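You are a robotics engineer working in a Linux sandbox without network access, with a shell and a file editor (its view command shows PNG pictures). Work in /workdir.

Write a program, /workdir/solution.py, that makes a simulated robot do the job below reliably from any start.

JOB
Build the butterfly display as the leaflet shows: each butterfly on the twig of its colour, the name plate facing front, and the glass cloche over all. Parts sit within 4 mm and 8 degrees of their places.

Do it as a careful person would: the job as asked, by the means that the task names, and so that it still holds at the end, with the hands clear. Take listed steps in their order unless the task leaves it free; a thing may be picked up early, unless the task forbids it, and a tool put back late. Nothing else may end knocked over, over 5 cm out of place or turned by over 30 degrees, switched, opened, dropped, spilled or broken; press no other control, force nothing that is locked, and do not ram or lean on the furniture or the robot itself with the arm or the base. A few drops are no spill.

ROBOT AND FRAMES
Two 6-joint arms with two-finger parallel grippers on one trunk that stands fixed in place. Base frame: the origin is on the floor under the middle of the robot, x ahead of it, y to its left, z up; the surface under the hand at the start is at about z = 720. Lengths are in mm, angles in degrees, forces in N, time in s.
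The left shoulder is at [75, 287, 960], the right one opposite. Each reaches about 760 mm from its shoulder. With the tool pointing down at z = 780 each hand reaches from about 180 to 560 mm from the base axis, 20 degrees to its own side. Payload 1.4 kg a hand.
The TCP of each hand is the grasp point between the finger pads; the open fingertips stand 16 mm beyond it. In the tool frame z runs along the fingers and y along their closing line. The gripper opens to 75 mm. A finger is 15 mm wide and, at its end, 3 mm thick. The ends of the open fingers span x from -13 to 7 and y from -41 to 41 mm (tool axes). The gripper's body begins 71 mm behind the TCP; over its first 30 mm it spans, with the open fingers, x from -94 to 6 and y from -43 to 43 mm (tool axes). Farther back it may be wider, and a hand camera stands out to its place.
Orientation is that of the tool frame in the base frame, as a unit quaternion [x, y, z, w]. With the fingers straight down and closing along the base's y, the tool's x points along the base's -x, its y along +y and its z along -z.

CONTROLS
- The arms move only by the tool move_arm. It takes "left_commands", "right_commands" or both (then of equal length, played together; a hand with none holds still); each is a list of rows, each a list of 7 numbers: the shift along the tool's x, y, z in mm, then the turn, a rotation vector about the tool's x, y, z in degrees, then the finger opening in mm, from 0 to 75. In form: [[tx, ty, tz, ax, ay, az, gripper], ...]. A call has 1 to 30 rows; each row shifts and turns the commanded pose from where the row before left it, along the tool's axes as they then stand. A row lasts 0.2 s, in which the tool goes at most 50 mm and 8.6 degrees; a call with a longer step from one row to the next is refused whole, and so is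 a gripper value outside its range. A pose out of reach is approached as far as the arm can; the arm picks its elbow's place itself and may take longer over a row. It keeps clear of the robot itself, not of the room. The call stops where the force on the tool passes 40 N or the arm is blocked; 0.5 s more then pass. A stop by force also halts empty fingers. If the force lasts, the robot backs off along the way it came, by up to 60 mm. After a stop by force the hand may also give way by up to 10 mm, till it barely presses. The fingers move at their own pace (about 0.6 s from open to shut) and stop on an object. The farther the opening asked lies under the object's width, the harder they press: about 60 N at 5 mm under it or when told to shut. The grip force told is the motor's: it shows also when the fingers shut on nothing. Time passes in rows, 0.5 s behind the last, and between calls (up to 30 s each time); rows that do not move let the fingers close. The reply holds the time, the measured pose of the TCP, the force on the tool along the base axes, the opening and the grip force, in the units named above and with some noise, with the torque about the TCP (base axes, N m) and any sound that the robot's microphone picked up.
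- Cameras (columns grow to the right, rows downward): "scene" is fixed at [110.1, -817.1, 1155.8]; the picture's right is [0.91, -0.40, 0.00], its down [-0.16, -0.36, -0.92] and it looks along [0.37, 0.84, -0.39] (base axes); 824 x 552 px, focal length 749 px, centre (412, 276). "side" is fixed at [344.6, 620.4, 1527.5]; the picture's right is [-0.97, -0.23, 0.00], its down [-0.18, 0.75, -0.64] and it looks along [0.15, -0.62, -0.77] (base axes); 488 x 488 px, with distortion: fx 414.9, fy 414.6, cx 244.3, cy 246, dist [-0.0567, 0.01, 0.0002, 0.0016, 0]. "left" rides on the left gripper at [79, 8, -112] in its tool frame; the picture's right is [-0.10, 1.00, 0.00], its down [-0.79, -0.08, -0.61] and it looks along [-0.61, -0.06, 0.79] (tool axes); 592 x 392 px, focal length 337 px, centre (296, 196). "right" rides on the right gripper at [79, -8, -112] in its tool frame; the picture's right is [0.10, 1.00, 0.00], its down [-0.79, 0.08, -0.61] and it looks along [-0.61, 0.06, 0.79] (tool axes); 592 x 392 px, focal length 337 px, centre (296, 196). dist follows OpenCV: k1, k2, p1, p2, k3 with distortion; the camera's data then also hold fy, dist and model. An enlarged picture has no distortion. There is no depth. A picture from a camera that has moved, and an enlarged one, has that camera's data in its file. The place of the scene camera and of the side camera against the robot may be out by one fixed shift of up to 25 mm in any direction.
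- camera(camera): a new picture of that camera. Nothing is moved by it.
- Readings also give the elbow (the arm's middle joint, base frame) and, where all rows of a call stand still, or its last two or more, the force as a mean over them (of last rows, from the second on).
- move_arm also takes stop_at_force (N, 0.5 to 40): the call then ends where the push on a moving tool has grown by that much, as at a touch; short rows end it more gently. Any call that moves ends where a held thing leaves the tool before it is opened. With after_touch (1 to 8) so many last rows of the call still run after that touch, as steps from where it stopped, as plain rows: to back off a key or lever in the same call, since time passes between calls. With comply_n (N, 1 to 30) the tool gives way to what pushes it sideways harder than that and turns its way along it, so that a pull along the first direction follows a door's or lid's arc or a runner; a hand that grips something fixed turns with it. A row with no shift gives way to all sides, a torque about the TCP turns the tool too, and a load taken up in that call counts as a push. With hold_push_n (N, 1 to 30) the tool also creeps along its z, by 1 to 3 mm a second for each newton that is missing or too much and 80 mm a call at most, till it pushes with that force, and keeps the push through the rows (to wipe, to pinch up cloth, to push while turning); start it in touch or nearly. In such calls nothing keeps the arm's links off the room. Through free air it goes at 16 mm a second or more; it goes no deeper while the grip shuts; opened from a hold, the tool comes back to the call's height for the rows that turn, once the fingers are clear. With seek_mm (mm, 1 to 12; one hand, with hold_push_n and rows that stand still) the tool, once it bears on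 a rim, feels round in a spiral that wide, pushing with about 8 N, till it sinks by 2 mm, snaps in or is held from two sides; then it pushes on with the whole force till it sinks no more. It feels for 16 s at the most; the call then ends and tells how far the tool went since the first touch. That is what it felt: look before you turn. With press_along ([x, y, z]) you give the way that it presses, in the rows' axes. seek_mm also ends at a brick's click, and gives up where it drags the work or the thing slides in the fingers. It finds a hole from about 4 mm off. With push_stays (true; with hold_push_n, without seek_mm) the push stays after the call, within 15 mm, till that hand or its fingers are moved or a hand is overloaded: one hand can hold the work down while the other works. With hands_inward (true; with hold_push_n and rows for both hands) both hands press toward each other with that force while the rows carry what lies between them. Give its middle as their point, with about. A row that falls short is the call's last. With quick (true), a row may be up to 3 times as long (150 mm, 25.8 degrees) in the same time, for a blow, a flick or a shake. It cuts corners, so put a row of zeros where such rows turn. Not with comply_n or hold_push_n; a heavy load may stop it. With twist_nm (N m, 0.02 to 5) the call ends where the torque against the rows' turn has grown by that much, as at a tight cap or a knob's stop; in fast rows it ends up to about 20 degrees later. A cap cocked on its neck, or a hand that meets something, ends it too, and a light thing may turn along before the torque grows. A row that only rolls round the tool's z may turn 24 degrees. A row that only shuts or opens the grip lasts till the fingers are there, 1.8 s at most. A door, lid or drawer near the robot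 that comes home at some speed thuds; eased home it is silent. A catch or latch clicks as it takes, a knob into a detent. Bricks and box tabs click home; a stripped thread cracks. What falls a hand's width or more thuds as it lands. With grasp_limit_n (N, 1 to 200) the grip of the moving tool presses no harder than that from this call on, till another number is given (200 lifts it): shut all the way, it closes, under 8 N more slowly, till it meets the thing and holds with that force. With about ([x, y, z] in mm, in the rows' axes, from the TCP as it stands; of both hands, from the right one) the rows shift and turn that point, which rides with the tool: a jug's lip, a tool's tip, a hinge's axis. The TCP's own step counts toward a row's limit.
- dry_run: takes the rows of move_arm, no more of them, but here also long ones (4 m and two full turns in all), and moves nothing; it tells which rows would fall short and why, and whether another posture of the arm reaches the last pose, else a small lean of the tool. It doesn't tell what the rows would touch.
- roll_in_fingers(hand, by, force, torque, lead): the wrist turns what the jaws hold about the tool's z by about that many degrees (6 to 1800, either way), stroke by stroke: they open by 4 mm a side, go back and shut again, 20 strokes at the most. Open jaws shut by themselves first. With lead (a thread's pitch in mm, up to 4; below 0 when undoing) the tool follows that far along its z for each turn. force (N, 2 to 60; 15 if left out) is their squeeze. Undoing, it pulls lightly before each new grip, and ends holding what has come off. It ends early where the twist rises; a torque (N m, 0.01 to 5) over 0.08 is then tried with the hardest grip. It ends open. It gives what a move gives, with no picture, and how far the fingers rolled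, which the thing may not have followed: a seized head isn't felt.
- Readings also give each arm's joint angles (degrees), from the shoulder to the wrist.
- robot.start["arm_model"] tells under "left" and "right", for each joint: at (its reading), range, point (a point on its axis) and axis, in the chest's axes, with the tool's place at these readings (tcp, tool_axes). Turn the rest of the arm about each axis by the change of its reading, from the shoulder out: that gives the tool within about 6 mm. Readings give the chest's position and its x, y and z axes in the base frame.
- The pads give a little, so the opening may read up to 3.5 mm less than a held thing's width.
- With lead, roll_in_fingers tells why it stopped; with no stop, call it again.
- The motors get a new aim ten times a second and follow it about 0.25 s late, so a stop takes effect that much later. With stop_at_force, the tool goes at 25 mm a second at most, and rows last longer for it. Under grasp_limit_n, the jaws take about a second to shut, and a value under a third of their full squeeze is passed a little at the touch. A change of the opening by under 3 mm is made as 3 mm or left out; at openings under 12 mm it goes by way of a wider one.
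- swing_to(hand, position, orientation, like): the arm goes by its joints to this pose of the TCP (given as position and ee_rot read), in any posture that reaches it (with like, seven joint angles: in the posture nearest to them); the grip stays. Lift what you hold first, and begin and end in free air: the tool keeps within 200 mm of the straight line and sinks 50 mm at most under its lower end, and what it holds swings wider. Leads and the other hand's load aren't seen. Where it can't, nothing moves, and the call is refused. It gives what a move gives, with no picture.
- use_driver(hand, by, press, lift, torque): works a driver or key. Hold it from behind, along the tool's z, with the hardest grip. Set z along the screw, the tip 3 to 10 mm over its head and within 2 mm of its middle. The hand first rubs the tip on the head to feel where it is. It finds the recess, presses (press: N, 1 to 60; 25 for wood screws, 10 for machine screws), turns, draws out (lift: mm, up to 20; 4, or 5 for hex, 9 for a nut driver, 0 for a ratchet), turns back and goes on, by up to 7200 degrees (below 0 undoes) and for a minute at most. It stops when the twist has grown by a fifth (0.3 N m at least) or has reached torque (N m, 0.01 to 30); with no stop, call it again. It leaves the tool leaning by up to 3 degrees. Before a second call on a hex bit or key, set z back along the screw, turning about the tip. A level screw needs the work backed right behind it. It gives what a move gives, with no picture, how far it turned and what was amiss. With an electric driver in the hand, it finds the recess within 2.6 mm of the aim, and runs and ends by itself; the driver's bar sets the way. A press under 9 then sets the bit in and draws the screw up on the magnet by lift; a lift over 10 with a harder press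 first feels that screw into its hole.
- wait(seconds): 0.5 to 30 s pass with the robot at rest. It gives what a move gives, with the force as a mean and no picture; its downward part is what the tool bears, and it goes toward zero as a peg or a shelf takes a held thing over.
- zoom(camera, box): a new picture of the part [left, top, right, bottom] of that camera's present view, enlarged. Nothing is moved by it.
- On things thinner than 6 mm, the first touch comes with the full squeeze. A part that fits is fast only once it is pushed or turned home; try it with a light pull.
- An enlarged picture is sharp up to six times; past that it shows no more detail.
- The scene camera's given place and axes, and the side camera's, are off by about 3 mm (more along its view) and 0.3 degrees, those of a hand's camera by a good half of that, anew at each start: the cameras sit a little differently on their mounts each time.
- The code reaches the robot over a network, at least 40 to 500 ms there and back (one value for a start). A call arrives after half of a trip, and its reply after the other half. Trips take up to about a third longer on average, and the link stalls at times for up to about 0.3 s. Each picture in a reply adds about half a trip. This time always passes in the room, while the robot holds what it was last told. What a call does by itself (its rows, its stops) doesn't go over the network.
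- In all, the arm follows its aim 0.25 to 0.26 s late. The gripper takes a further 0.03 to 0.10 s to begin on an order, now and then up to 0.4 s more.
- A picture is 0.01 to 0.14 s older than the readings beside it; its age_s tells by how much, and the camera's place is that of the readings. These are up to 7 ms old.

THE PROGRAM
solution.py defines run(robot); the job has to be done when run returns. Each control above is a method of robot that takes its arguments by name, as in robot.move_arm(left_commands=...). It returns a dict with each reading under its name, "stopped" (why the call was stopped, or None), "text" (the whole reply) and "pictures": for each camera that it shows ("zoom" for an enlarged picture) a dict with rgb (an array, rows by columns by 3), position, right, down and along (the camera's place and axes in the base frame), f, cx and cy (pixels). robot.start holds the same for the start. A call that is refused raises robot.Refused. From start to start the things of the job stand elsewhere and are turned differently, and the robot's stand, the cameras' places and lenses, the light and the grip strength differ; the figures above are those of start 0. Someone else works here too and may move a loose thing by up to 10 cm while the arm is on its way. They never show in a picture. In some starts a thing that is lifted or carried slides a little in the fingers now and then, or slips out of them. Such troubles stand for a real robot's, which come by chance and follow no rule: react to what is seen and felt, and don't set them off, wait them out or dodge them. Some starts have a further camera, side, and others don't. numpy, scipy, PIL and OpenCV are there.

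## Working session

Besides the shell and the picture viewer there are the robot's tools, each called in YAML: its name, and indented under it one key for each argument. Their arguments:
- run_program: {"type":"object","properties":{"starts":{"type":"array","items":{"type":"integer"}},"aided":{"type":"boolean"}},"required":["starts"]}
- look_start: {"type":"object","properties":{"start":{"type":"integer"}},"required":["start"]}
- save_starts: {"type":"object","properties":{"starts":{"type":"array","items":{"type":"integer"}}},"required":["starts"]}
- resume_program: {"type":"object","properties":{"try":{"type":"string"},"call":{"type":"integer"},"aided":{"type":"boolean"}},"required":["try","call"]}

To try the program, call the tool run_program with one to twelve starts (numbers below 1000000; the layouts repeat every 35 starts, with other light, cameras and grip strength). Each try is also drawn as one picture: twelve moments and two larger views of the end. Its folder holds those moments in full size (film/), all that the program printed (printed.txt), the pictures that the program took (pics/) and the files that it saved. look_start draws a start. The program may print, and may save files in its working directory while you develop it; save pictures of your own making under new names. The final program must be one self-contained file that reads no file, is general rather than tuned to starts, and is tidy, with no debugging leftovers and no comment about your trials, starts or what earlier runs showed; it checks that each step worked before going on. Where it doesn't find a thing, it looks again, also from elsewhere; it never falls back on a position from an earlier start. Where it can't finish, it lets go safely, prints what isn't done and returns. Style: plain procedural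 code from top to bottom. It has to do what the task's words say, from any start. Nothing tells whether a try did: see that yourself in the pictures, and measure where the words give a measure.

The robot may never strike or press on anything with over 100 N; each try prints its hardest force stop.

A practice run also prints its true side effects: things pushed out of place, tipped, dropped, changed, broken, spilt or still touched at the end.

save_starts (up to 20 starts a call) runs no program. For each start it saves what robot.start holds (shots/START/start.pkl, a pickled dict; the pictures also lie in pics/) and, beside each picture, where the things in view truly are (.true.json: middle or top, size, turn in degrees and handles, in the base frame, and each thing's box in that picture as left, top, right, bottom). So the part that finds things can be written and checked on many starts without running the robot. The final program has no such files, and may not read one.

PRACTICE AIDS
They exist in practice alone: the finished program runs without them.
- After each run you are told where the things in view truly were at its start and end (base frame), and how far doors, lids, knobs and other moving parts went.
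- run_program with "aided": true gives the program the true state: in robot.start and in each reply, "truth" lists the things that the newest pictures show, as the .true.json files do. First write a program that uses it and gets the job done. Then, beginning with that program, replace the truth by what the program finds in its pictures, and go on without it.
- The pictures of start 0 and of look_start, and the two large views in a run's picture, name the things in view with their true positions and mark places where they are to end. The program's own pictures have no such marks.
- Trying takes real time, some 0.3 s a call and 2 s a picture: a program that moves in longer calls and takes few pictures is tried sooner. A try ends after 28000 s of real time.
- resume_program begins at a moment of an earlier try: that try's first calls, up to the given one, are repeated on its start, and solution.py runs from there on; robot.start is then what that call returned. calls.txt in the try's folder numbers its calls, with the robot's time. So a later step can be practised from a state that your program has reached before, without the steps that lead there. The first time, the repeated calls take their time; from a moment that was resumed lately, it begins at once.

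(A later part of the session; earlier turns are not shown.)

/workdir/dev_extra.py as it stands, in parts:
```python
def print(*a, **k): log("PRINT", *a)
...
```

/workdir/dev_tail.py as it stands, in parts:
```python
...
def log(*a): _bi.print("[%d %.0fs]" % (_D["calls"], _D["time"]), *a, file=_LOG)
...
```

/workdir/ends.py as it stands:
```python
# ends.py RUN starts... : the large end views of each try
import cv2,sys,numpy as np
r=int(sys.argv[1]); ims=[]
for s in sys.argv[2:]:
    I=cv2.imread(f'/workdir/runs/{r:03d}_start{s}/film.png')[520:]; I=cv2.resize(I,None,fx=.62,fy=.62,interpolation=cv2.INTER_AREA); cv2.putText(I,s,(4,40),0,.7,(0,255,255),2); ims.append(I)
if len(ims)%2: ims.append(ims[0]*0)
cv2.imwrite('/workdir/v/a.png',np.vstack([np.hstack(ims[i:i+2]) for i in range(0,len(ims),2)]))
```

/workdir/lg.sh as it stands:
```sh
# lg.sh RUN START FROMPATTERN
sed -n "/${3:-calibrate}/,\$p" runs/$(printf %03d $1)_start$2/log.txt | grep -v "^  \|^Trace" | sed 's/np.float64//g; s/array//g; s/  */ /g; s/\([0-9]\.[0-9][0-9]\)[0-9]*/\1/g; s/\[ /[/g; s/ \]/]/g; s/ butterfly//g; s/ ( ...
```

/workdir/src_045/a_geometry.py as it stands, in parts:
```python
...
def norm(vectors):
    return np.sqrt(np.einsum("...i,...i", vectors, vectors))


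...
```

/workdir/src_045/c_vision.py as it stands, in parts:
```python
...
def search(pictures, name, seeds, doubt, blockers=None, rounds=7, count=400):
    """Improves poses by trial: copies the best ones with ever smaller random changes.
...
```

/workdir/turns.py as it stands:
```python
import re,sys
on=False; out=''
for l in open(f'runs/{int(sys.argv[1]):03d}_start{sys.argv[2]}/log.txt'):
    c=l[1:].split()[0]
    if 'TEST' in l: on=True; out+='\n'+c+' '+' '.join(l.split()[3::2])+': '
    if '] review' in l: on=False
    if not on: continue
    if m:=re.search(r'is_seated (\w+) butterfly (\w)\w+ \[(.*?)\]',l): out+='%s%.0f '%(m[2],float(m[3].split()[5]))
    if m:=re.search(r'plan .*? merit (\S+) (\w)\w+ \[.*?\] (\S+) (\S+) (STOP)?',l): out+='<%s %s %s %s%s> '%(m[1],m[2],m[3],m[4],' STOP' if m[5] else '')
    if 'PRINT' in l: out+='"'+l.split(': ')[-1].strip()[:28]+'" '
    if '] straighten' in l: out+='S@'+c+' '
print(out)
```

```bash
cd /workdir && for s in 288 290 296 297 300 301; do echo "== $s"; grep -hE "DROP|PRINT|ABORT| ! |STOP|is_seated cloche True" runs/048_start$s/log.txt | cut -c1-160; done; cat finals.py | head -40
```

```text
== 288
[278 441s] plan lower branch merit -13 left [ 5 -2 50] y160 p-70 STOP [-144.  142.  -33.   30.   26.  -97.] (5.2s)
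[896 1305s] is_seated cloche True [ 1.2 -0.9  0.8  0.   0.   0. ] (0.0s)
[898 1311s] PRINT The display is complete.
[898 1311s] PRINT calls 898 robot time 1311 real 1600 cpu 150 rss 508
== 290
[276 473s] plan lower branch merit -20 left [ 0  3 47] y90 p30 STOP [-177.   99.  -34.  -28.   20.   -6.] (2.0s)
[917 1501s] is_seated cloche True [ 1.4 -1.   0.2  0.   0.   0. ] (0.0s)
[919 1507s] PRINT The display is complete.
[919 1507s] PRINT calls 919 robot time 1507 real 1827 cpu 167 rss 515
== 296
[865 1562s] is_seated cloche True [-0.2 -2.2 -0.1  0.  -0.   0. ] (0.0s)
[867 1570s] PRINT The display is complete.
[867 1570s] PRINT calls 867 robot time 1570 real 1820 cpu 139 rss 508
== 297
[547 809s] PRINT upper branch: it does not go in; trying again
[877 1266s] is_seated cloche True [-0.3 -0.4  0.   0.  -0.  -0. ] (0.0s)
[879 1273s] PRINT The display is complete.
[879 1273s] PRINT calls 879 robot time 1273 real 1538 cpu 145 rss 506
== 300
[275 455s] plan lower branch merit -30 right [40 26 42] y-15 p-75 STOP [  53. -426.  -21.   -7.  -92.  -10.] (3.8s)
[514 825s] plan upper branch merit -20 left [ 0  0 64] y135 p45 STOP [-151. -123.  -36.   -0.   -0.  120.] (5.2s)
[882 1380s] is_seated cloche True [-0.6 -1.   0.6  0.  -0.  -0. ] (0.0s)
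[884 1387s] PRINT The display is complete.
[884 1387s] PRINT calls 884 robot time 1387 real 1661 cpu 153 rss 542
== 301
[837 1303s] is_seated cloche True [ 0.7 -1.5 -0.3  0.   0.   0. ] (0.0s)
[839 1310s] PRINT The display is complete.
[839 1310s] PRINT calls 839 robot time 1310 real 1617 cpu 159 rss 509
from devlib import *
for d in sorted(glob.glob('runs/04[0-9]_*')+glob.glob('runs/03[3-6]_*')):
    cps=sorted(glob.glob(d+'/cp*.pkl'))
    if not cps: continue
    c=pickle.load(open(cps[-1],'rb'))
    if len(c['done'])<15: continue
    e={n:norm((middle_of(n,c['poses'][n])-middle_of(n,true_seat(c,n)))[:2]) for n in BUTTERFLIES}
    w=max(e,key=e.get); print(d[5:8]+'/'+d[14:],'%.1f %s L%.1f U%.1f'%(e[w],w[:3],yaws_of(c,'lower branch')[1],yaws_of(c,'upper branch')[1]),end=' | ')
```

```bash
cd /workdir && python3 ends.py 48 288 290 296 297 300 301 && cp -r src src_048
```

```text
(no output)
```

View /workdir/v/a.png

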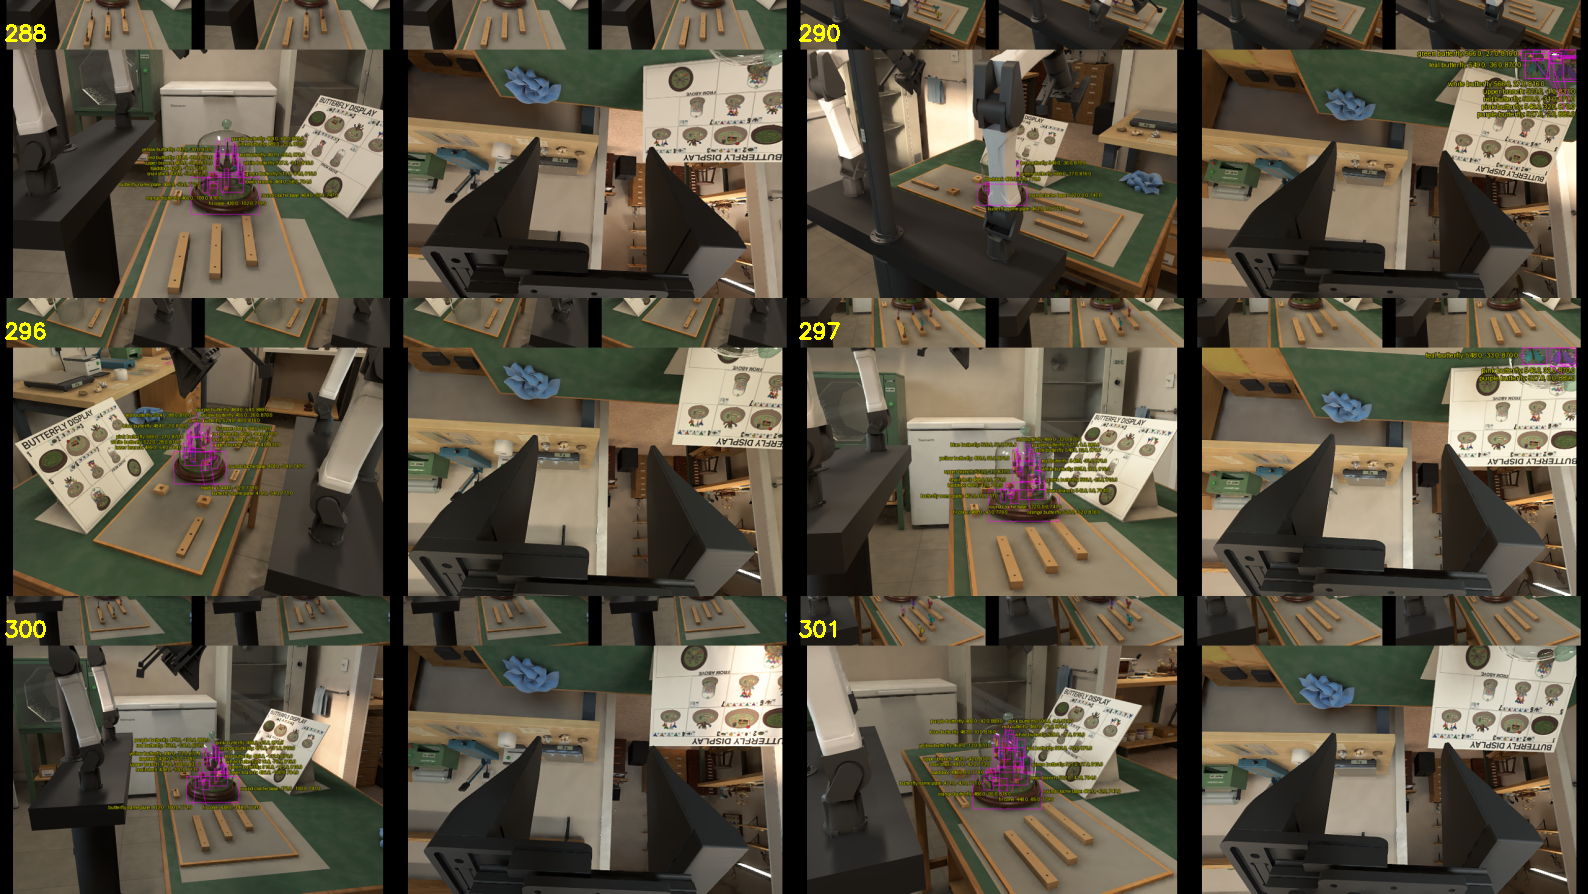

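```bash
cd /workdir && for s in 290 297; do echo "== $s"; grep -hE "is_seated (blue|yellow|teal|red)|plan (blue|yellow)" runs/048_start$s/log.txt | cut -c1-170; done
```

```text
== 290
[339 580s] is_seated blue butterfly False [ -35.2 -311.5  -53.4   -0.2    0.3   -2.7] (0.0s)
[339 580s] plan blue butterfly merit -16 right [ 0 -1 20] y79 p40  (1.0s)
[343 590s] is_seated blue butterfly False [ -36.1 -309.   -54.1   -0.3   -0.    -2.7] (0.0s)
[373 631s] is_seated blue butterfly True [ 0.9 -0.5 -0.4  1.3 -1.7  0.9] (0.0s)
[536 882s] is_seated blue butterfly True [ 0.6 -0.6 -0.1 -3.4 -1.3  4.4] (0.0s)
[624 1030s] is_seated yellow butterfly False [ -68.  -412.1 -106.1   -0.3    0.3    0.3] (0.0s)
[624 1030s] plan yellow butterfly merit -13 right [ 0 -1 20] y79 p30  (0.6s)
[629 1038s] is_seated yellow butterfly False [ -69.2 -409.1 -106.5   -0.2   -0.2   -0.2] (0.0s)
[660 1083s] is_seated yellow butterfly True [-0.1 -0.2  0.2  0.7  2.7  4.7] (0.0s)
[711 1160s] is_seated teal butterfly False [ -32.1 -302.7 -109.     0.1   -0.1    1.6] (0.0s)
[716 1170s] is_seated teal butterfly False [ -33.4 -302.8 -110.     0.    -0.3    1.5] (0.0s)
[748 1213s] is_seated teal butterfly True [ 0.7 -0.2 -0.6  2.5  2.3 -1.9] (0.0s)
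[753 1225s] is_seated red butterfly False [  75.4 -186.3 -110.9    0.7    1.3   -0.7] (0.0s)
[759 1237s] is_seated red butterfly False [  75.  -182.5 -111.5    0.6    0.6   -1.5] (0.0s)
[795 1287s] is_seated red butterfly True [ 0.  -0.1 -0.   0.1  0.6  2.6] (0.0s)
[806 1311s] is_seated blue butterfly True [ 1.2 -0.7  0.1  1.8  0.6  4.1] (0.0s)
[806 1311s] is_seated yellow butterfly True [-0.2 -0.3 -0.2 -0.5 -2.7  4.3] (0.0s)
[806 1311s] is_seated teal butterfly True [-0.2  0.6 -0.6  4.4  1.2 -1.5] (0.0s)
[806 1311s] is_seated red butterfly True [ 0.2 -0.1 -0.7  0.6  0.6  3.6] (0.0s)
== 297
[319 481s] is_seated blue butterfly False [ -24.2 -312.7  -52.9   -0.2   -0.2   -0.4] (0.0s)
[319 481s] plan blue butterfly merit -14 right [ 0 -1 20] y79 p40  (0.7s)
[324 491s] is_seated blue butterfly False [ -24.2 -311.   -53.6    0.1   -0.2   -0.2] (0.0s)
[359 532s] is_seated blue butterfly True [ 0.5  0.2  0.1 -0.6 -0.7  4.6] (0.0s)
[510 748s] is_seated blue butterfly True [ 0.3 -0.3  0.1 -0.6  3.1  4.7] (0.0s)
[613 894s] is_seated yellow butterfly False [ -73.3 -410.  -106.2   -0.3   -0.1   -0.6] (0.0s)
[613 894s] plan yellow butterfly merit -14 right [ 0 -1 20] y79 p30  (0.5s)
[619 902s] is_seated yellow butterfly False [ -74.2 -407.7 -106.6   -0.1   -0.4   -0.8] (0.0s)
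[651 944s] is_seated yellow butterfly True [-0.5 -0.1 -0.1 -0.3  0.1  3.1] (0.0s)
[697 1006s] is_seated teal butterfly False [ -43.  -302.7 -105.5   -0.5   -0.5   -0.1] (0.0s)
[702 1016s] is_seated teal butterfly False [ -43.8 -301.9 -105.8   -0.7   -0.2   -0. ] (0.0s)
[730 1048s] is_seated teal butterfly True [ 0.4 -0.1 -0.1 -3.9  1.4  0.1] (0.0s)
[735 1059s] is_seated red butterfly False [  77.2 -186.4 -106.9   -0.3    0.5   -0.4] (0.0s)
[739 1068s] is_seated red butterfly False [  77.3 -185.8 -106.7   -0.5    0.5   -0.2] (0.0s)
[771 1105s] is_seated red butterfly True [-0.2 -0.   0.2  1.4 -0.6 -0.1] (0.0s)
[782 1127s] is_seated blue butterfly True [ 0.7 -0.5 -0.2 -1.   2.3  3.1] (0.0s)
[782 1127s] is_seated yellow butterfly True [-0.3 -0.4 -0.2 -3.3  1.   3.1] (0.0s)
[782 1127s] is_seated teal butterfly True [-0.  -0.5  0.2 -3.9  1.2 -0.3] (0.0s)
[782 1127s] is_seated red butterfly True [-0.3  0.1 -0.3  2.1 -0.3  0.2] (0.0s)
```

```bash
cd /workdir && cat src/g_planning.py
```

```text
# ---------------------------------------------------------------- planning

def grips_for(*holds):
    """Ways to hold a part, from (point, width, fingertips' reach past it, cost, headings, pitches)."""
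    rows = np.array([(*point, width, bite, cost + abs(pitch) / 15, yaw, pitch)
                     for point, width, bite, cost, headings, pitches in holds
                     for yaw in headings for pitch in pitches], float)
    width, bite, cost, yaw, pitch = rows[:, 3:].T
    return dict(tools=shift(rows[:, :3]) @ pointing(yaw, pitch) @ shift(np.outer(bite - 16, UP)),
                widths=width, costs=cost)


def sleeve_holds(sleeves):
    return [((*polar(radius, angle), top - 5), 12.2, 3, 6 * (radius > 0), range(0, 360, 15), range(-135, 136, 15))
            for radius, angle, top in sleeves.values()]


AROUND, LEANS, FINE_LEANS = range(0, 360, 10), range(-130, 131, 10), range(-130, 131, 5)
GRIPS = {
    "fir cone": grips_for(((0, 0, 23), 20.6, 5, 0, AROUND, LEANS),
                          ((0, 0, 17), 20, 4, 3, AROUND, [*range(-150, -89, 5), *range(90, 151, 5)])),
    "toadstool": grips_for(((0, 0, 33), 25, 5, 0, AROUND, LEANS),
                           ((0, 0, 17), 12.5, 3, 0, AROUND, [*range(-170, -89, 10), *range(90, 181, 10)])),
    "snail": grips_for(((0, 0, 20), 22, 6, 0, AROUND, LEANS), ((0, 0, 20), 22, 4, 9, AROUND, LEANS)),
    "name plate": grips_for(((0, 0, 22), 5, 5, 0, (90, -90), FINE_LEANS),
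                            ((0, 0, 20), 56, -1, 8, (0, 180), FINE_LEANS),
                            ((0, 0, 20), 56, -4, 9, (0, 180), FINE_LEANS)),
    "lower branch": grips_for(((0, 0, 52), 27, 8, 0, AROUND, LEANS), *sleeve_holds(LOWER_SLEEVES)),
    "upper branch": grips_for(((0, 0, 47), 19, 5, 2, AROUND, LEANS), *sleeve_holds(UPPER_SLEEVES)),
    "cloche": grips_for(((0, 0, 202), 26, 11, 0, AROUND, range(-90, 91, 5))),
    **dict.fromkeys(BUTTERFLIES, grips_for(*[
        ((0, 0, height), 12, bite, cost + extra, headings, FINE_LEANS)
        for height, bite, cost in ((17, 2, 0), (18.5, 2, 1), (18, 0, 2))
        for headings, extra in (((90, -90), 0), ((79, 101, -79, -101), 1.5))],
        *[((0, 0, height), 12, bite, 6, (0, 12, -12, 180, 168, -168), FINE_LEANS)
          for height, bite in ((18, 2), (14, 0))])),
}
# what each part sits on, where on that, and how deep it goes in
SEATS = {
    **{name: ("base", shift(*at, -8.7), 8.7) for name, at in RINGS.items()},
    "name plate": ("base", shift(SLOT_X, 0, -9), 9),
    "lower branch": ("base", shift(TRUNK_X, 0, -13.3), 13.3),
    "upper branch": ("lower branch", shift(0, 0, 50.2), 13.8),
    **{colour + " butterfly": (host, shift(*polar(radius, angle), top - 12), 12)
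       for host, sleeves in (("lower branch", LOWER_SLEEVES), ("upper branch", UPPER_SLEEVES))
       for colour, (radius, angle, top) in sleeves.items()},
    "cloche": ("base", shift(0, 0, -8.3), 7),
}
ROUND = (*RINGS, "cloche")
LYING_TILT = {"lower branch": 35, "upper branch": 0, "fir cone": 90, "snail": 90, "toadstool": 76}
# the holders on the tray that take each part, and the steps in degrees in which it fits them
SOCKETS = {"name plate": (HOLDERS["name plate"], 180),
           **dict.fromkeys(STANDS, (shift([(*at, -32) for at in STANDS.values()]), 90)),
           **{name: (HOLDERS[name], 20) for name in BUTTERFLIES}}
BACK_OFF, LIFT, CLOCHE_LIFT, SPARE_OPENING = 45.0, 35.0, 200.0, 14.0
TIGHTEST, NEVER = -2.5, -999.0


def seat_of(cell, name):
    host, place, _ = SEATS[name]
    return cell["poses"][host] @ place


def true_seat(cell, name):
    """A part's seat with each branch in the middle of its play."""
    host, place, _ = SEATS[name]
    return (true_seat(cell, host) if host in STANDS else cell["poses"][host]) @ place


def yaws_of(cell, name):
    """By how much a part is turned in its seat, and by how much against the base."""
    return turn_of(inv(np.array([seat_of(cell, name), true_seat(cell, name)])) @ cell["poses"][name])[:, 2]


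def reach_merits(cell, name, pose, tools):
    """For each hand and grip, 0 or less: how far the joints stay from their limits at this pose."""
    tools = pose @ tools
    above = np.flatnonzero((tools[:, 2, :3] @ HAND_CORNERS.T).min(axis=1) + tools[:, 2, 3] > TABLE)
    lift = shift(0, 0, CLOCHE_LIFT if name == "cloche" else LIFT)
    stages = np.array([tools[above], tools[above] @ shift(0, 0, -BACK_OFF), lift @ tools[above]])
    merits = np.full((2, len(tools)), NEVER)
    for side, hand in enumerate(HANDS):
        room = joint_room(rough_joints(cell["arms"][hand], stages)).min(axis=0)
        merits[side, above] = np.where(room > 1, np.minimum(room, 12) - 12, NEVER)
    return merits


def fits_hand(name, tool, width):
    """Whether the shut hand touches a part only with its pads."""
    own = apply(inv(tool), SHAPES[name]["cloud"])
    return all(depth_in(piece, own - place[:3, 3]).max() < -0.1 for piece, place in hand_pieces(width + 2))


def gap_at(arm, tool, width, cloud):
    """The least gap round the shut hand at a pose, and round the open hand on its way there."""
    gap = 6.0
    for back, spare in ((0, 0), (0, SPARE_OPENING), (BACK_OFF / 3, SPARE_OPENING), (BACK_OFF, SPARE_OPENING)):
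        if gap > TIGHTEST:
            joints = motor_joints(arm, tool @ shift(0, 0, -back))
            if joint_room(joints) < 0:
                return NEVER
            pieces = arm_pieces(arm, joints, width + spare)
            gap = min(gap, clearance(pieces if spare else pieces[:8], cloud, 6))
    return gap


def rocked(pose, yaws, tilts, yaw_cost):
    """A butterfly's pose turned on its pin and tipped toward the robot, each with its cost."""
    return [(shift(pose[:3, 3]) @ shift(0, 0, 10) @ spin(1, -tilt) @ shift(0, 0, -10) @ frame(pose[:3, :3])
             @ spin(2, yaw), yaw_cost * abs(yaw) + 1.5 * tilt) for yaw in yaws for tilt in tilts]


def starts_for(name, pose):
    """The poses that the grip may be aimed at, each with its cost."""
    return rocked(pose, (0,), (0, 4), 0) if name in BUTTERFLIES and tilt_of(pose) < 15 else [(pose, 0)]


def ends_for(name, seat):
    """The poses in which a part may go into its seat, each with its cost."""
    if name in BUTTERFLIES:
        return rocked(seat, (0, -3, 3), (0, 2), 2.5)
    return [(pose, 0) for pose in (seat @ UPRIGHTS if name in ROUND else [seat])]


def free_spots(cloud, radius):
    """Up to eight points of the tray, well apart, with more than this radius free round them."""
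    spots, found = sheet((-150, -420, 0), (270, 0, 0), (0, 840, 0), 15), []
    free = cKDTree(cloud[:2, (cloud[2] < 180) & (cloud[2] > TRAY + 1)].T).query(spots[:, :2])[0]
    while len(found) < 8 and free.max() > radius:
        found.append(spots[free.argmax()])
        free[norm(spots - found[-1]) < 90] = 0
    return found


def stopovers(cell, name, pose, cloud):
    """Where a part can be set down to be gripped anew: free holders and free places on the tray."""
    others = np.array([middle_of(other, place)[:2] for other, place in cell["poses"].items() if other != name])
    holders, step = SOCKETS.get(name, ((), 360))
    found = [place @ spin(2, yaw) for place in holders if norm(others - place[:2, 3]).min() > 40
             for yaw in range(0, 360, step)]
    attitudes = [frame(pose[:3, :3])] if name not in HOLDERS or tilt_of(pose) > 45 else []
    attitudes += [spin(1, LYING_TILT[name])] if name in LYING_TILT else []
    for spot in free_spots(cloud, SHAPES[name]["radius"] + 3):
        for attitude, yaw in itertools.product(attitudes, range(0, 360, 20)):
            placed = shift(spot) @ spin(2, yaw) @ attitude @ shift(-SHAPES[name]["middle"])
            found.append(shift(0, 0, -height_over_floor(name, placed)) @ placed)
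    return [(pose, 0) for pose in found]


def best_chain(merits, stages):
    """The best (from pose, to pose, grip) moves through stages of poses, with their merit."""
    totals, choices = np.zeros(len(stages[0])), []
    for here, there in zip(stages, stages[1:]):
        held = totals[:, None] + merits[here]
        placed = held.max(axis=0) + merits[there]
        grips, totals = placed.argmax(axis=1), placed.max(axis=1)
        choices.append((here, there, held[:, grips].argmax(axis=0), grips))
    index, chain = totals.argmax(), []
    for here, there, origins, grips in choices[::-1]:
        chain.insert(0, (here[origins[index]], there[index], grips[index]))
        index = origins[index]
    return totals.max(), chain


def plan(cell, name, regrip=False, away_from=None):
    """The next move of a part: into its seat, or to a stopover if no one grip will do; None if there is none.

    With away_from, a point, it only goes to a stopover well away from that.
    A butterfly that is in its sleeve already may be turned there by a part of the way.
    The more often the part has been tried, the more chance has a say in the grip.
    """
    holder, tries = holder_of(cell, name), cell["tries"][name]
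    cloud = obstacles(cell, cell["arms"]["left"], [name], shove=2 * max(tries - 4, 0))
    tools, widths, costs = (GRIPS[name][key] for key in ("tools", "widths", "costs"))
    costs = costs + RANDOM.uniform(0, 6 * max(tries - 1, 0), len(costs))
    if holder:
        tools, widths, costs = np.r_[[inv(holder["held"])], tools], np.r_[holder["width"], widths], np.r_[0, costs]
    now = held_pose(holder) if holder else cell["poses"][name]
    now = shift(0, 0, max(-height_over_floor(name, now), 0)) @ now
    poses, merits, checked = [], np.zeros((0, 2 * len(tools)), np.float32), set()

    def add(options):
        nonlocal merits
        poses.extend(pose for pose, _ in options)
        rows = [(reach_merits(cell, name, pose, tools) - cost - costs / 2).ravel() for pose, cost in options]
        merits = np.vstack([merits, *rows], dtype=np.float32)
        return np.arange(len(poses) - len(options), len(poses))

    def check(row, column):
        side, grip = divmod(column, len(tools))
        checked.add((row, column))
        if not (holder and grip == 0) and not fits_hand(name, tools[grip], widths[grip]):
            merits[:, [grip, grip + len(tools)]] = NEVER
            return False
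        gap = gap_at(cell["arms"][HANDS[side]], poses[row] @ tools[grip], widths[grip], cloud)
        merits[row, column] += 1 - 0.4 * (6 - gap) ** 2 + 8 * min(gap, 0) if gap > TIGHTEST else NEVER
        return gap > TIGHTEST

    def solve(stages):
        for effort in range(2500 * all(map(len, stages))):
            merit, chain = best_chain(merits, stages)
            fresh = [(row, grip) for *rows, grip in chain for row in rows if (row, grip) not in checked]
            if merit < NEVER / 2 or not fresh:
                return merit - 20 * len(chain), chain
            if all(check(row, grip) for row, grip in fresh):
                for row, grip in fresh:
                    merits[row, grip] += effort / 100
        return NEVER, []

    in_sleeve = name in BUTTERFLIES and not holder and norm((now - seat_of(cell, name))[:3, 3]) < 8
    if away_from is None:
        goals = ends_for(name, seat_of(cell, name))
        goals += [(between(seat_of(cell, name), now, left), 60 * left) for left in (0.4, 0.7) if in_sleeve]
    else:
        goals = [goal for goal in stopovers(cell, name, now, cloud) if norm(middle_of(name, goal[0]) - away_from) > 130]
    starts, ends = add(starts_for(name, now)), add(goals)
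    if holder:
        column = HANDS.index(holder["hand"]) * len(tools)
        merits[:, len(tools) - column] = merits[starts] = NEVER
        merits[0, column] = 0
        checked.add((0, column))
    merit, chain = (NEVER, []) if regrip else solve([starts, ends])
    if merit < -55 and not (merit > NEVER / 2 and (holder or name in HOLDERS)):
        stops = add(stopovers(cell, name, now, cloud))
        if holder:
            merits[stops, len(tools) - column] = NEVER
        for count in (1, 2):
            if merit < -55 - 45 * (count - 1):
                merit, chain = max((merit, chain), solve([starts] + [stops] * count + [ends]))
        if holder and merit < NEVER / 2:
            merit, chain = solve([starts, stops])
    if merit < NEVER / 2:
        return None
    start, end, column = chain[0]
    side, grip = divmod(column, len(tools))
    return dict(hand=HANDS[side], tool=tools[grip], width=widths[grip], aim=inv(now) @ poses[start],
                start=poses[start], end=poses[end], final=end in ends and away_from is None,
                in_place=end in ends and in_sleeve, away_from=away_from, merit=merit)
```

```bash
cd /workdir && cat lg2.sh; cat dev_extra_turn.py; python3 turns.py 47 286 | cut -c1-170
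```

```text
# lg2.sh RUN START FROMCALL TOCALL : terse log without match lines (M=1 keeps them)
W=${W:-150} ./lg.sh $1 $2 | sed 's/^\[\([0-9]*\) [0-9]*s\]/\1/' | awk -v a=$3 -v b=$4 '$1>=a && $1<=b' | grep -v "locate $\|locate$\|put $\|put$\|put TROUBLE\|sink TROUBLE\|observe TROUBLE\|take TROUBLE" | { if [ -z "$M" ]; then grep -v " match #" | sed 's/registered \(#[0-9]*\) \[[^]]*\] \(.* yaw [-0-9.]*\).*/\1 \2/; s/ drift.*//; s/observe //'; else cat; fi; }
def print(*a, **k): log("PRINT", *a)
_install2 = install
_TURNS = {"upper branch": dict(green=-12, blue=25, white=-9, orange=40), "cloche": dict(pink=-10, yellow=35, purple=9, teal=-20, red=8, blue=-10, green=10)}
def install(cell, name):
    if _D["calls"] > 2400 or cell["tries"][name] > 7: log("ABORT"); _print("abort at", name); raise SystemExit
    turns = _TURNS.pop(name, {})
    for colour, angle in turns.items():
        n = colour + " butterfly"; seat = SEATS[n]
        for a in (angle, 0):
            log("TEST", n, a); SEATS[n] = (seat[0], seat[1] @ spin(2, a), seat[2])
            cell["done"].remove(n); cell["tries"][n] = 1; complete(cell, [n])
    if turns: _review(cell)
    if name == "cloche": raise SystemExit
    return _install2(cell, name)

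603 green -12: F17 <-64 l y-90 p50> F17 S@628 F7 F12 <-46 r y101 p55> F12 S@658 T1 
660 green 0: F-18 <-57 l y-79 p45> F-18 S@686 F-6 F-7 <-26 l y-90 p45> F-7 S@715 T-1 
717 blue 25: F-26 <-8 l y-79 p25> F-26 S@749 T0 
751 blue 0: F25 <-5 l y-90 p20> F26 S@779 T-1 
781 white -9: F5 <-17 l y90 p-30> F6 S@805 T-2 
807 white 0: F-11 <-17 l y90 p-25> F-11 S@839 T-5 
841 orange 40: F-45 <-13 l y-79 p40> F-44 S@870 T2 
872 orange 0: F41 <-13 l y-79 p40> F41 S@898 T2 F10 F-6 F-16 T-2 
1547 pink -10: F10 <-13 l y101 p-25> F10 S@1574 T2 
1576 pink 0: F-12 <-11 l y101 p-15> F-12 S@1604 T1 
1606 yellow 35: F-34 <-12 l y-90 p40> F-34 S@1633 T1 
1635 yellow 0: F36 <-15 l y-90 p45> F36 S@1661 T-2 
1663 purple 9: F-8 <-51 l y-79 p25> F-8 S@1682 T3 
1684 purple 0: F11 <-29 l y-79 p25> F11 S@1704 T1 
1706 teal -20: F26 <-28 r y90 p65> F26 S@1731 T-0 
1733 teal 0: F-27 <-38 r y101 p65> F-28 S@1755 F-7 F-8 <-21 r y79 p45> F-9 S@1781 T-1 
1783 red 8: T0 
1788 red 0: F8 <-17 r y79 p50> F8 S@1811 T-2 
1813 blue -10: F10 <-5 l y90 p-20> F10 S@1839 T2 
1841 blue 0: F-10 <-7 l y90 p-20> F-10 S@1866 T2 
1868 green 10: F-10 <-45 r y-90 p-50> F-10 S@1885 "a pose is out of the right a" F-7 <-43 r y-90 p-55> F-6 S@1904 "a pose is out of the right a" F-5 <-45 r y-90 p-55> F-4
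1931 green 0: F30 "no grip reaches both the par" F23 "no grip reaches both the par" F22 <-157 r y79 p65> F22 S@1965 F13 F13 <-86 r y-101 p-40> F13 "a pose is out of the r
```

```bash
cd /workdir && grep -hE "^\[(89[0-9]|90[0-9]|91[0-9]) " runs/047_start286/log.txt | cut -c1-150 | grep -v " match #" | head -40; grep -hE "is_seated|plan |PRINT|=====" runs/047_start286/log.txt | sed 's/^\[\([0-9]*\) [0-9]*s\]/\1/' | awk '$1>=899 && $1<=1547' | cut -c1-120
```

```text
[895 1281s] registered #97 [895] lower branch s0.60 tilt 1.9 yaw -1.3 [ 1.4 -1.8 -0.7] (0.3s)
[898 1286s] straighten  (48.1s)
[900 1286s] registered #98 [899, 900] lower branch s0.64 tilt 0.6 yaw -1.2 [ 0.7 -0.2  0.5] [-0.6 -0.1  0.4] (0.3s)
[900 1286s] is_seated orange butterfly True [-0.5  1.1 -0.3  1.3  3.5  2.3] (0.0s)
[910 1304s] follow_base [0. 0. 0. 0. 0. 0.] fit [-0.2 -0.1  0.   0.   0.  -0.3] s0.80 (0.1s)
[910 1304s] registered #100 [903, 905, 908, 910] base s0.80 tilt 0.0 yaw 0.0 [ 0.9  0.2 -0.4] [ 0.1  0.2 -0.2] [-0.  -0.1  0.3] [ 0.  -0.1 -1.1] (0.3s
[910 1304s] is_seated fir cone True [   2.9   -0.2   -1.4    3.9   -3.9 -111.6] (0.0s)
[910 1304s] registered #102 [903, 905, 908, 910] base s0.77 tilt 0.0 yaw 0.0 [ 0.9  0.3 -0.4] [ 0.1  0.2 -0.2] [-0.1 -0.1  0.3] [ 0.1 -0.  -1.1] (0.3s
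[910 1304s] is_seated snail True [-0.6  0.1  0.5  2.   1.4 12.3] (0.0s)
[910 1304s] registered #104 [903, 905, 908, 910] base s0.80 tilt 0.0 yaw 0.0 [ 0.9  0.3 -0.4] [ 0.1  0.2 -0.2] [-0.  -0.   0.3] [ 0.  -0.1 -1.1] (0.3s
[910 1304s] is_seated toadstool True [-0.5 -0.1 -0.3 -0.5  0.  39.8] (0.0s)
[910 1304s] registered #106 [903, 905, 908, 910] base s0.81 tilt 0.0 yaw 0.0 [ 0.9  0.3 -0.4] [ 0.1  0.2 -0.2] [-0.  -0.   0.3] [ 0.  -0.1 -1.1] (0.2s
[910 1304s] is_seated name plate True [ 0.3 -0.4  0.5 -0.   0.1  0.4] (0.0s)
[910 1304s] registered #108 [903, 905, 908, 910] lower branch s0.74 tilt 0.4 yaw -1.3 [ 1.6 -0.2 -0.1] [ 1.3  0.4 -0.1] [0.8 0.9 0.9] [ 0.7  0.4 -0.1]
[910 1304s] is_seated green butterfly False [ 0.6 -0.2  0.2  2.5  2.  10.2] (0.0s)
[910 1304s] registered #110 [903, 905, 908, 910] lower branch s0.74 tilt 0.5 yaw -1.3 [ 1.6 -0.2 -0.1] [ 1.4  0.4 -0.1] [0.9 1.  0.9] [ 0.6  0.4 -0.1]
[910 1304s] is_seated blue butterfly False [ 0.2 -0.6  0.4  1.1  2.6 -6.3] (0.0s)
[910 1304s] registered #112 [903, 905, 908, 910] lower branch s0.74 tilt 0.5 yaw -1.3 [ 1.7 -0.2 -0.1] [ 1.4  0.4 -0.1] [0.8 0.9 1. ] [ 0.7  0.4 -0.1]
[910 1304s] is_seated white butterfly False [  1.2  -0.1   0.3   0.9   0.6 -15.5] (0.0s)
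[910 1304s] registered #114 [903, 905, 908, 910] lower branch s0.75 tilt 0.5 yaw -1.3 [ 1.7 -0.2 -0.1] [ 1.4  0.4 -0.2] [0.8 0.9 0.9] [ 0.7  0.3 -0.1]
[910 1304s] is_seated orange butterfly True [-0.6  0.5 -0.   1.4  3.9 -1.8] (0.0s)
[910 1304s] review  (20.1s)
[910 1304s] ===== upper branch
[915 1320s] locate  (10.6s)
[915 1320s] is_seated upper branch False [ 67.9 181.6 -69.4   0.1  -0.4   1.3] (0.0s)
[919 1325s] plan upper branch merit 0 left [ 0  0 64] y0 p30  (0.1s)
900 is_seated orange butterfly True [-0.5  1.1 -0.3  1.3  3.5  2.3] (0.0s)
910 is_seated fir cone True [   2.9   -0.2   -1.4    3.9   -3.9 -111.6] (0.0s)
910 is_seated snail True [-0.6  0.1  0.5  2.   1.4 12.3] (0.0s)
910 is_seated toadstool True [-0.5 -0.1 -0.3 -0.5  0.  39.8] (0.0s)
910 is_seated name plate True [ 0.3 -0.4  0.5 -0.   0.1  0.4] (0.0s)
910 is_seated green butterfly False [ 0.6 -0.2  0.2  2.5  2.  10.2] (0.0s)
910 is_seated blue butterfly False [ 0.2 -0.6  0.4  1.1  2.6 -6.3] (0.0s)
910 is_seated white butterfly False [  1.2  -0.1   0.3   0.9   0.6 -15.5] (0.0s)
910 is_seated orange butterfly True [-0.6  0.5 -0.   1.4  3.9 -1.8] (0.0s)
910 ===== upper branch
915 is_seated upper branch False [ 67.9 181.6 -69.4   0.1  -0.4   1.3] (0.0s)
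919 plan upper branch merit 0 left [ 0  0 64] y0 p30  (0.1s)
924 is_seated upper branch False [ 67.7 180.5 -69.2   0.1  -0.5   1.1] (0.0s)
954 is_seated upper branch True [ 0.5  0.1 -0.3  0.   1.   1.1] (0.0s)
954 ===== blue butterfly
959 is_seated blue butterfly False [-0.  -0.5 -0.2  0.6 -2.  -5.5] (0.0s)
963 plan blue butterfly merit -5 left [ 0  0 18] y90 p-10  (0.2s)
968 is_seated blue butterfly False [ 0.5  3.3  0.6  0.8 -1.4 -5.1] (0.0s)
979 is_seated blue butterfly True [ 0.6 -0.1  0.8  0.3 -2.2  1.6] (0.0s)
979 ===== white butterfly
983 is_seated white butterfly False [  0.1  -0.7   0.4   4.3   0.7 -16.9] (0.0s)
987 plan white butterfly merit -54 left [ 0  1 19] y101 p-45  (1.2s)
996 is_seated white butterfly False [  1.1   2.2  -0.7   4.3   0.7 -16.3] (0.0s)
1015 is_seated white butterfly False [ 0.1 -1.5 -2.2 -3.   2.  -9.1] (0.0s)
1015 ===== white butterfly
1019 is_seated white butterfly False [ 0.4 -0.6 -0.1 -2.1  0.6 -9.1] (0.0s)
1023 plan white butterfly merit -29 left [ 0  1 19] y90 p-45  (1.1s)
1029 is_seated white butterfly False [ 2.9  2.9 -0.4 -2.   0.8 -9.2] (0.0s)
1046 is_seated white butterfly False [ 0.4 -1.  -0.6 -0.3  3.2 12.4] (0.0s)
1046 ===== green butterfly
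1050 is_seated green butterfly False [ 2.1 -4.9  0.  -8.3 -2.6  9.9] (0.0s)
1050 plan green butterfly merit -125 right [ 0 -2 19] y-101 p-65  (1.2s)
1058 is_seated green butterfly False [ 1.1 -2.9  1.  -8.2 -2.4 10.3] (0.0s)
1079 is_seated green butterfly False [-0.4  1.  -0.5 -1.4  0.9  9.9] (0.0s)
1079 ===== white butterfly
1084 is_seated white butterfly False [-0.1 -0.  -0.  -1.2  3.8  9.9] (0.0s)
1088 plan white butterfly merit -31 left [ 0  1 20] y90 p-40  (0.9s)
1093 is_seated white butterfly False [ 0.2  0.3  0.1 -1.3  4.   9.9] (0.0s)
1106 is_seated white butterfly True [-0.  -0.4  1.2 -2.5 -4.5  1.4] (0.0s)
1106 ===== green butterfly
1110 is_seated green butterfly False [-0.   0.1  0.1  3.9 -0.4 10.4] (0.0s)
1110 plan green butterfly merit -125 right [ 0 -1 20] y-101 p-35 STOP [  55. -290.  -31.    0.    0.    0.] (5.2s)
1117 is_seated green butterfly False [ 1.7 -0.1 -0.   3.8 -0.3 10.7] (0.0s)
1146 ===== green butterfly
1151 is_seated green butterfly False [  16.8 -265.7  -59.7   -3.4   -5.3    2.6] (0.0s)
1151 plan green butterfly merit -59 right [ 0 -1 20] y-90 p-40  (0.8s)
1156 is_seated green butterfly False [  15.7 -264.   -60.3   -3.4   -5.3    1.4] (0.0s)
1166 PRINT green butterfly: the fingers did not shut on it
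1166 ===== green butterfly
1170 is_seated green butterfly False [  14.3 -264.9  -57.3   -3.4   -5.2    0.7] (0.0s)
1170 plan green butterfly merit -40 right [ 0 -1 20] y-90 p-35  (0.6s)
1176 is_seated green butterfly False [  15.9 -264.8  -56.9   -3.8   -4.9    0.7] (0.0s)
1188 PRINT green butterfly: a pose is out of the right arm's reach; trying again
1189 plan green butterfly merit -21 right [ 0 -1 20] y-90 p-35  (0.1s)
1227 PRINT green butterfly: it does not go in; trying again
1229 plan green butterfly merit -25 right [ 2  0 18] y-90 p-35  (0.1s)
1263 is_seated green butterfly True [-0.2  0.8  0.1  0.2  0.  -1.4] (0.0s)
1263 ===== pink butterfly
1268 is_seated pink butterfly False [-119.6 -264.5 -106.6   -0.1   -0.4    0.3] (0.0s)
1268 plan pink butterfly merit -15 left [ 0  1 19] y-90 p45  (0.8s)
1275 is_seated pink butterfly False [-121.  -265.8 -107.3   -0.3    0.3    0.1] (0.0s)
1310 is_seated pink butterfly True [-0.  -0.1  0.6  0.  -0.   1. ] (0.0s)
1310 ===== yellow butterfly
1314 is_seated yellow butterfly False [ -63.2 -413.1 -106.6   -0.2    0.3    1.4] (0.0s)
1314 plan yellow butterfly merit -21 right [ 0 -1 20] y79 p40  (0.4s)
1318 is_seated yellow butterfly False [ -64.3 -412.  -107.1   -0.3   -0.1    0.5] (0.0s)
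1353 is_seated yellow butterfly True [ 0.3 -0.   0.2 -1.1  0.5  1.6] (0.0s)
1353 ===== purple butterfly
1357 is_seated purple butterfly False [ -18.1 -187.1 -124.8   -0.9   -0.4    0.6] (0.0s)
1357 plan purple butterfly merit -28 right [ 0 -1 20] y79 p35  (1.0s)
1361 is_seated purple butterfly False [ -19.5 -185.6 -124.8   -0.9   -0.     1.4] (0.0s)
1394 PRINT purple butterfly: it does not go in; trying again
1396 plan purple butterfly merit -32 right [ 4  1 18] y78 p36  (0.1s)
1442 is_seated purple butterfly True [ 0.3 -0.8  0.5 -0.7 -0.1 -1.1] (0.0s)
1442 ===== teal butterfly
1446 is_seated teal butterfly False [ -39.8 -302.5 -104.5   -0.5   -0.1    1. ] (0.0s)
1446 plan teal butterfly merit -17 right [ 0 -1 20] y-90 p-30  (0.6s)
1450 is_seated teal butterfly False [ -41.3 -302.5 -105.    -0.8    0.1    1. ] (0.0s)
1490 is_seated teal butterfly True [-0.2  0.1 -0.3 -2.9  2.4 -0.5] (0.0s)
1490 ===== red butterfly
1495 is_seated red butterfly False [  76.1 -186.1 -110.2    0.3    1.5   -0.9] (0.0s)
1495 plan red butterfly merit -16 right [ 0 -1 19] y79 p45  (0.8s)
1500 is_seated red butterfly False [  76.2 -183.2 -109.7    0.1    0.8   -1.2] (0.0s)
1536 is_seated red butterfly True [-0.3 -0.2  0.1  1.7  0.9 -0. ] (0.0s)
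1547 is_seated fir cone True [   2.5   -1.4   -1.5    1.9   -4.7 -111.9] (0.0s)
1547 is_seated snail True [-1.1  0.2  0.8  2.3  3.1 12.5] (0.0s)
1547 is_seated toadstool True [-0.8 -1.3 -0.3 -2.1  1.4 41.2] (0.0s)
1547 is_seated name plate True [ 0.2 -0.7  0.8 -0.8  0.5 -0.1] (0.0s)
1547 is_seated orange butterfly True [ 0.   0.7  0.6 -2.2 -2.8  0.1] (0.0s)
1547 is_seated blue butterfly True [ 0.5 -0.7  0.  -3.6  2.3 -0.1] (0.0s)
1547 is_seated white butterfly True [ 0.9 -0.9  0.  -2.4 -4.3 -0.7] (0.0s)
1547 is_seated green butterfly True [-0.2  0.8  0.6 -0.3  3.8 -0.7] (0.0s)
1547 is_seated pink butterfly True [0.  0.6 0.1 4.  1.4 0.5] (0.0s)
1547 is_seated yellow butterfly True [ 0.2  0.2  0.1  1.2 -3.6  1.4] (0.0s)
1547 is_seated purple butterfly True [ 0.3 -0.3 -0.   0.9  2.8 -1. ] (0.0s)
1547 is_seated teal butterfly True [-0.2  0.1 -0.2 -2.  -1.6 -1.6] (0.0s)
1547 is_seated red butterfly True [-0.1  0.   0.   1.8  0.2  1.2] (0.0s)
1547 ===== pink butterfly
```

```bash
cd /workdir && ls runs/048_start290 | grep -vE "^(cp|fit|p[0-9])" | head -12
```

```text
calls.txt
film
film.png
log.pkl
log.txt
pics
printed.txt
solution.py
```

```bash
cd /workdir; cat > yawstat.py <<'E'
import glob,re,numpy as np,collections
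first=collections.defaultdict(list); last=collections.defaultdict(list); tot=[]
for d in sorted(glob.glob('runs/04[0-358]_*')+glob.glob('runs/03[3-6]_*')):
    try: L=open(d+'/log.txt').read().splitlines()
    except: continue
    seq=collections.defaultdict(list)
    for l in L:
        m=re.search(r'is_seated (\w+) butterfly (\w+) \[([^\]]*)\]',l)
        if m:
            v=np.array(m.group(3).split(),float)
            if np.linalg.norm(v[:3])<5: seq[m.group(1)].append(v)
    for c,s in seq.items():
        first[c].append(s[0][5]); last[c].append(s[-1][5]); tot.append((np.linalg.norm(s[-1][3:]),np.linalg.norm(s[-1][3:5])))
for c in first: print(c,len(first[c]),'first mean %.1f sd %.1f >4:%d >5:%d'%(np.mean(first[c]),np.std(first[c]),(np.abs(first[c])>4).sum(),(np.abs(first[c])>5).sum()),'last mean %.1f sd %.1f >4:%d >4.8:%d'%(np.mean(last[c]),np.std(last[c]),(np.abs(last[c])>4).sum(),(np.abs(last[c])>4.8).sum()))
tot=np.array(tot); print(np.percentile(tot,[50,90,97,99,100],axis=0).round(1))
E
python3 yawstat.py
```

```text
blue 52 first mean -0.2 sd 1.7 >4:2 >5:1 last mean -0.4 sd 1.6 >4:1 >4.8:0
white 52 first mean 0.4 sd 1.1 >4:0 >5:0 last mean -0.1 sd 1.8 >4:3 >4.8:2
green 52 first mean 0.4 sd 1.1 >4:0 >5:0 last mean 0.7 sd 1.4 >4:1 >4.8:1
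orange 51 first mean 0.4 sd 1.9 >4:3 >5:3 last mean 0.9 sd 1.4 >4:2 >4.8:0
pink 49 first mean 0.7 sd 1.6 >4:2 >5:1 last mean 0.4 sd 1.8 >4:3 >4.8:1
yellow 49 first mean 0.5 sd 5.9 >4:7 >5:3 last mean -0.6 sd 2.4 >4:5 >4.8:3
purple 49 first mean 0.0 sd 1.2 >4:1 >5:0 last mean 0.1 sd 1.4 >4:2 >4.8:1
teal 49 first mean 0.0 sd 1.5 >4:0 >5:0 last mean -0.5 sd 1.4 >4:0 >4.8:0
red 49 first mean 0.1 sd 1.3 >4:0 >5:0 last mean 0.3 sd 1.4 >4:0 >4.8:0
[[3.5 3.1]
 [4.9 4.3]
 [5.6 4.8]
 [6.5 5.2]
 [6.9 6. ]]
```

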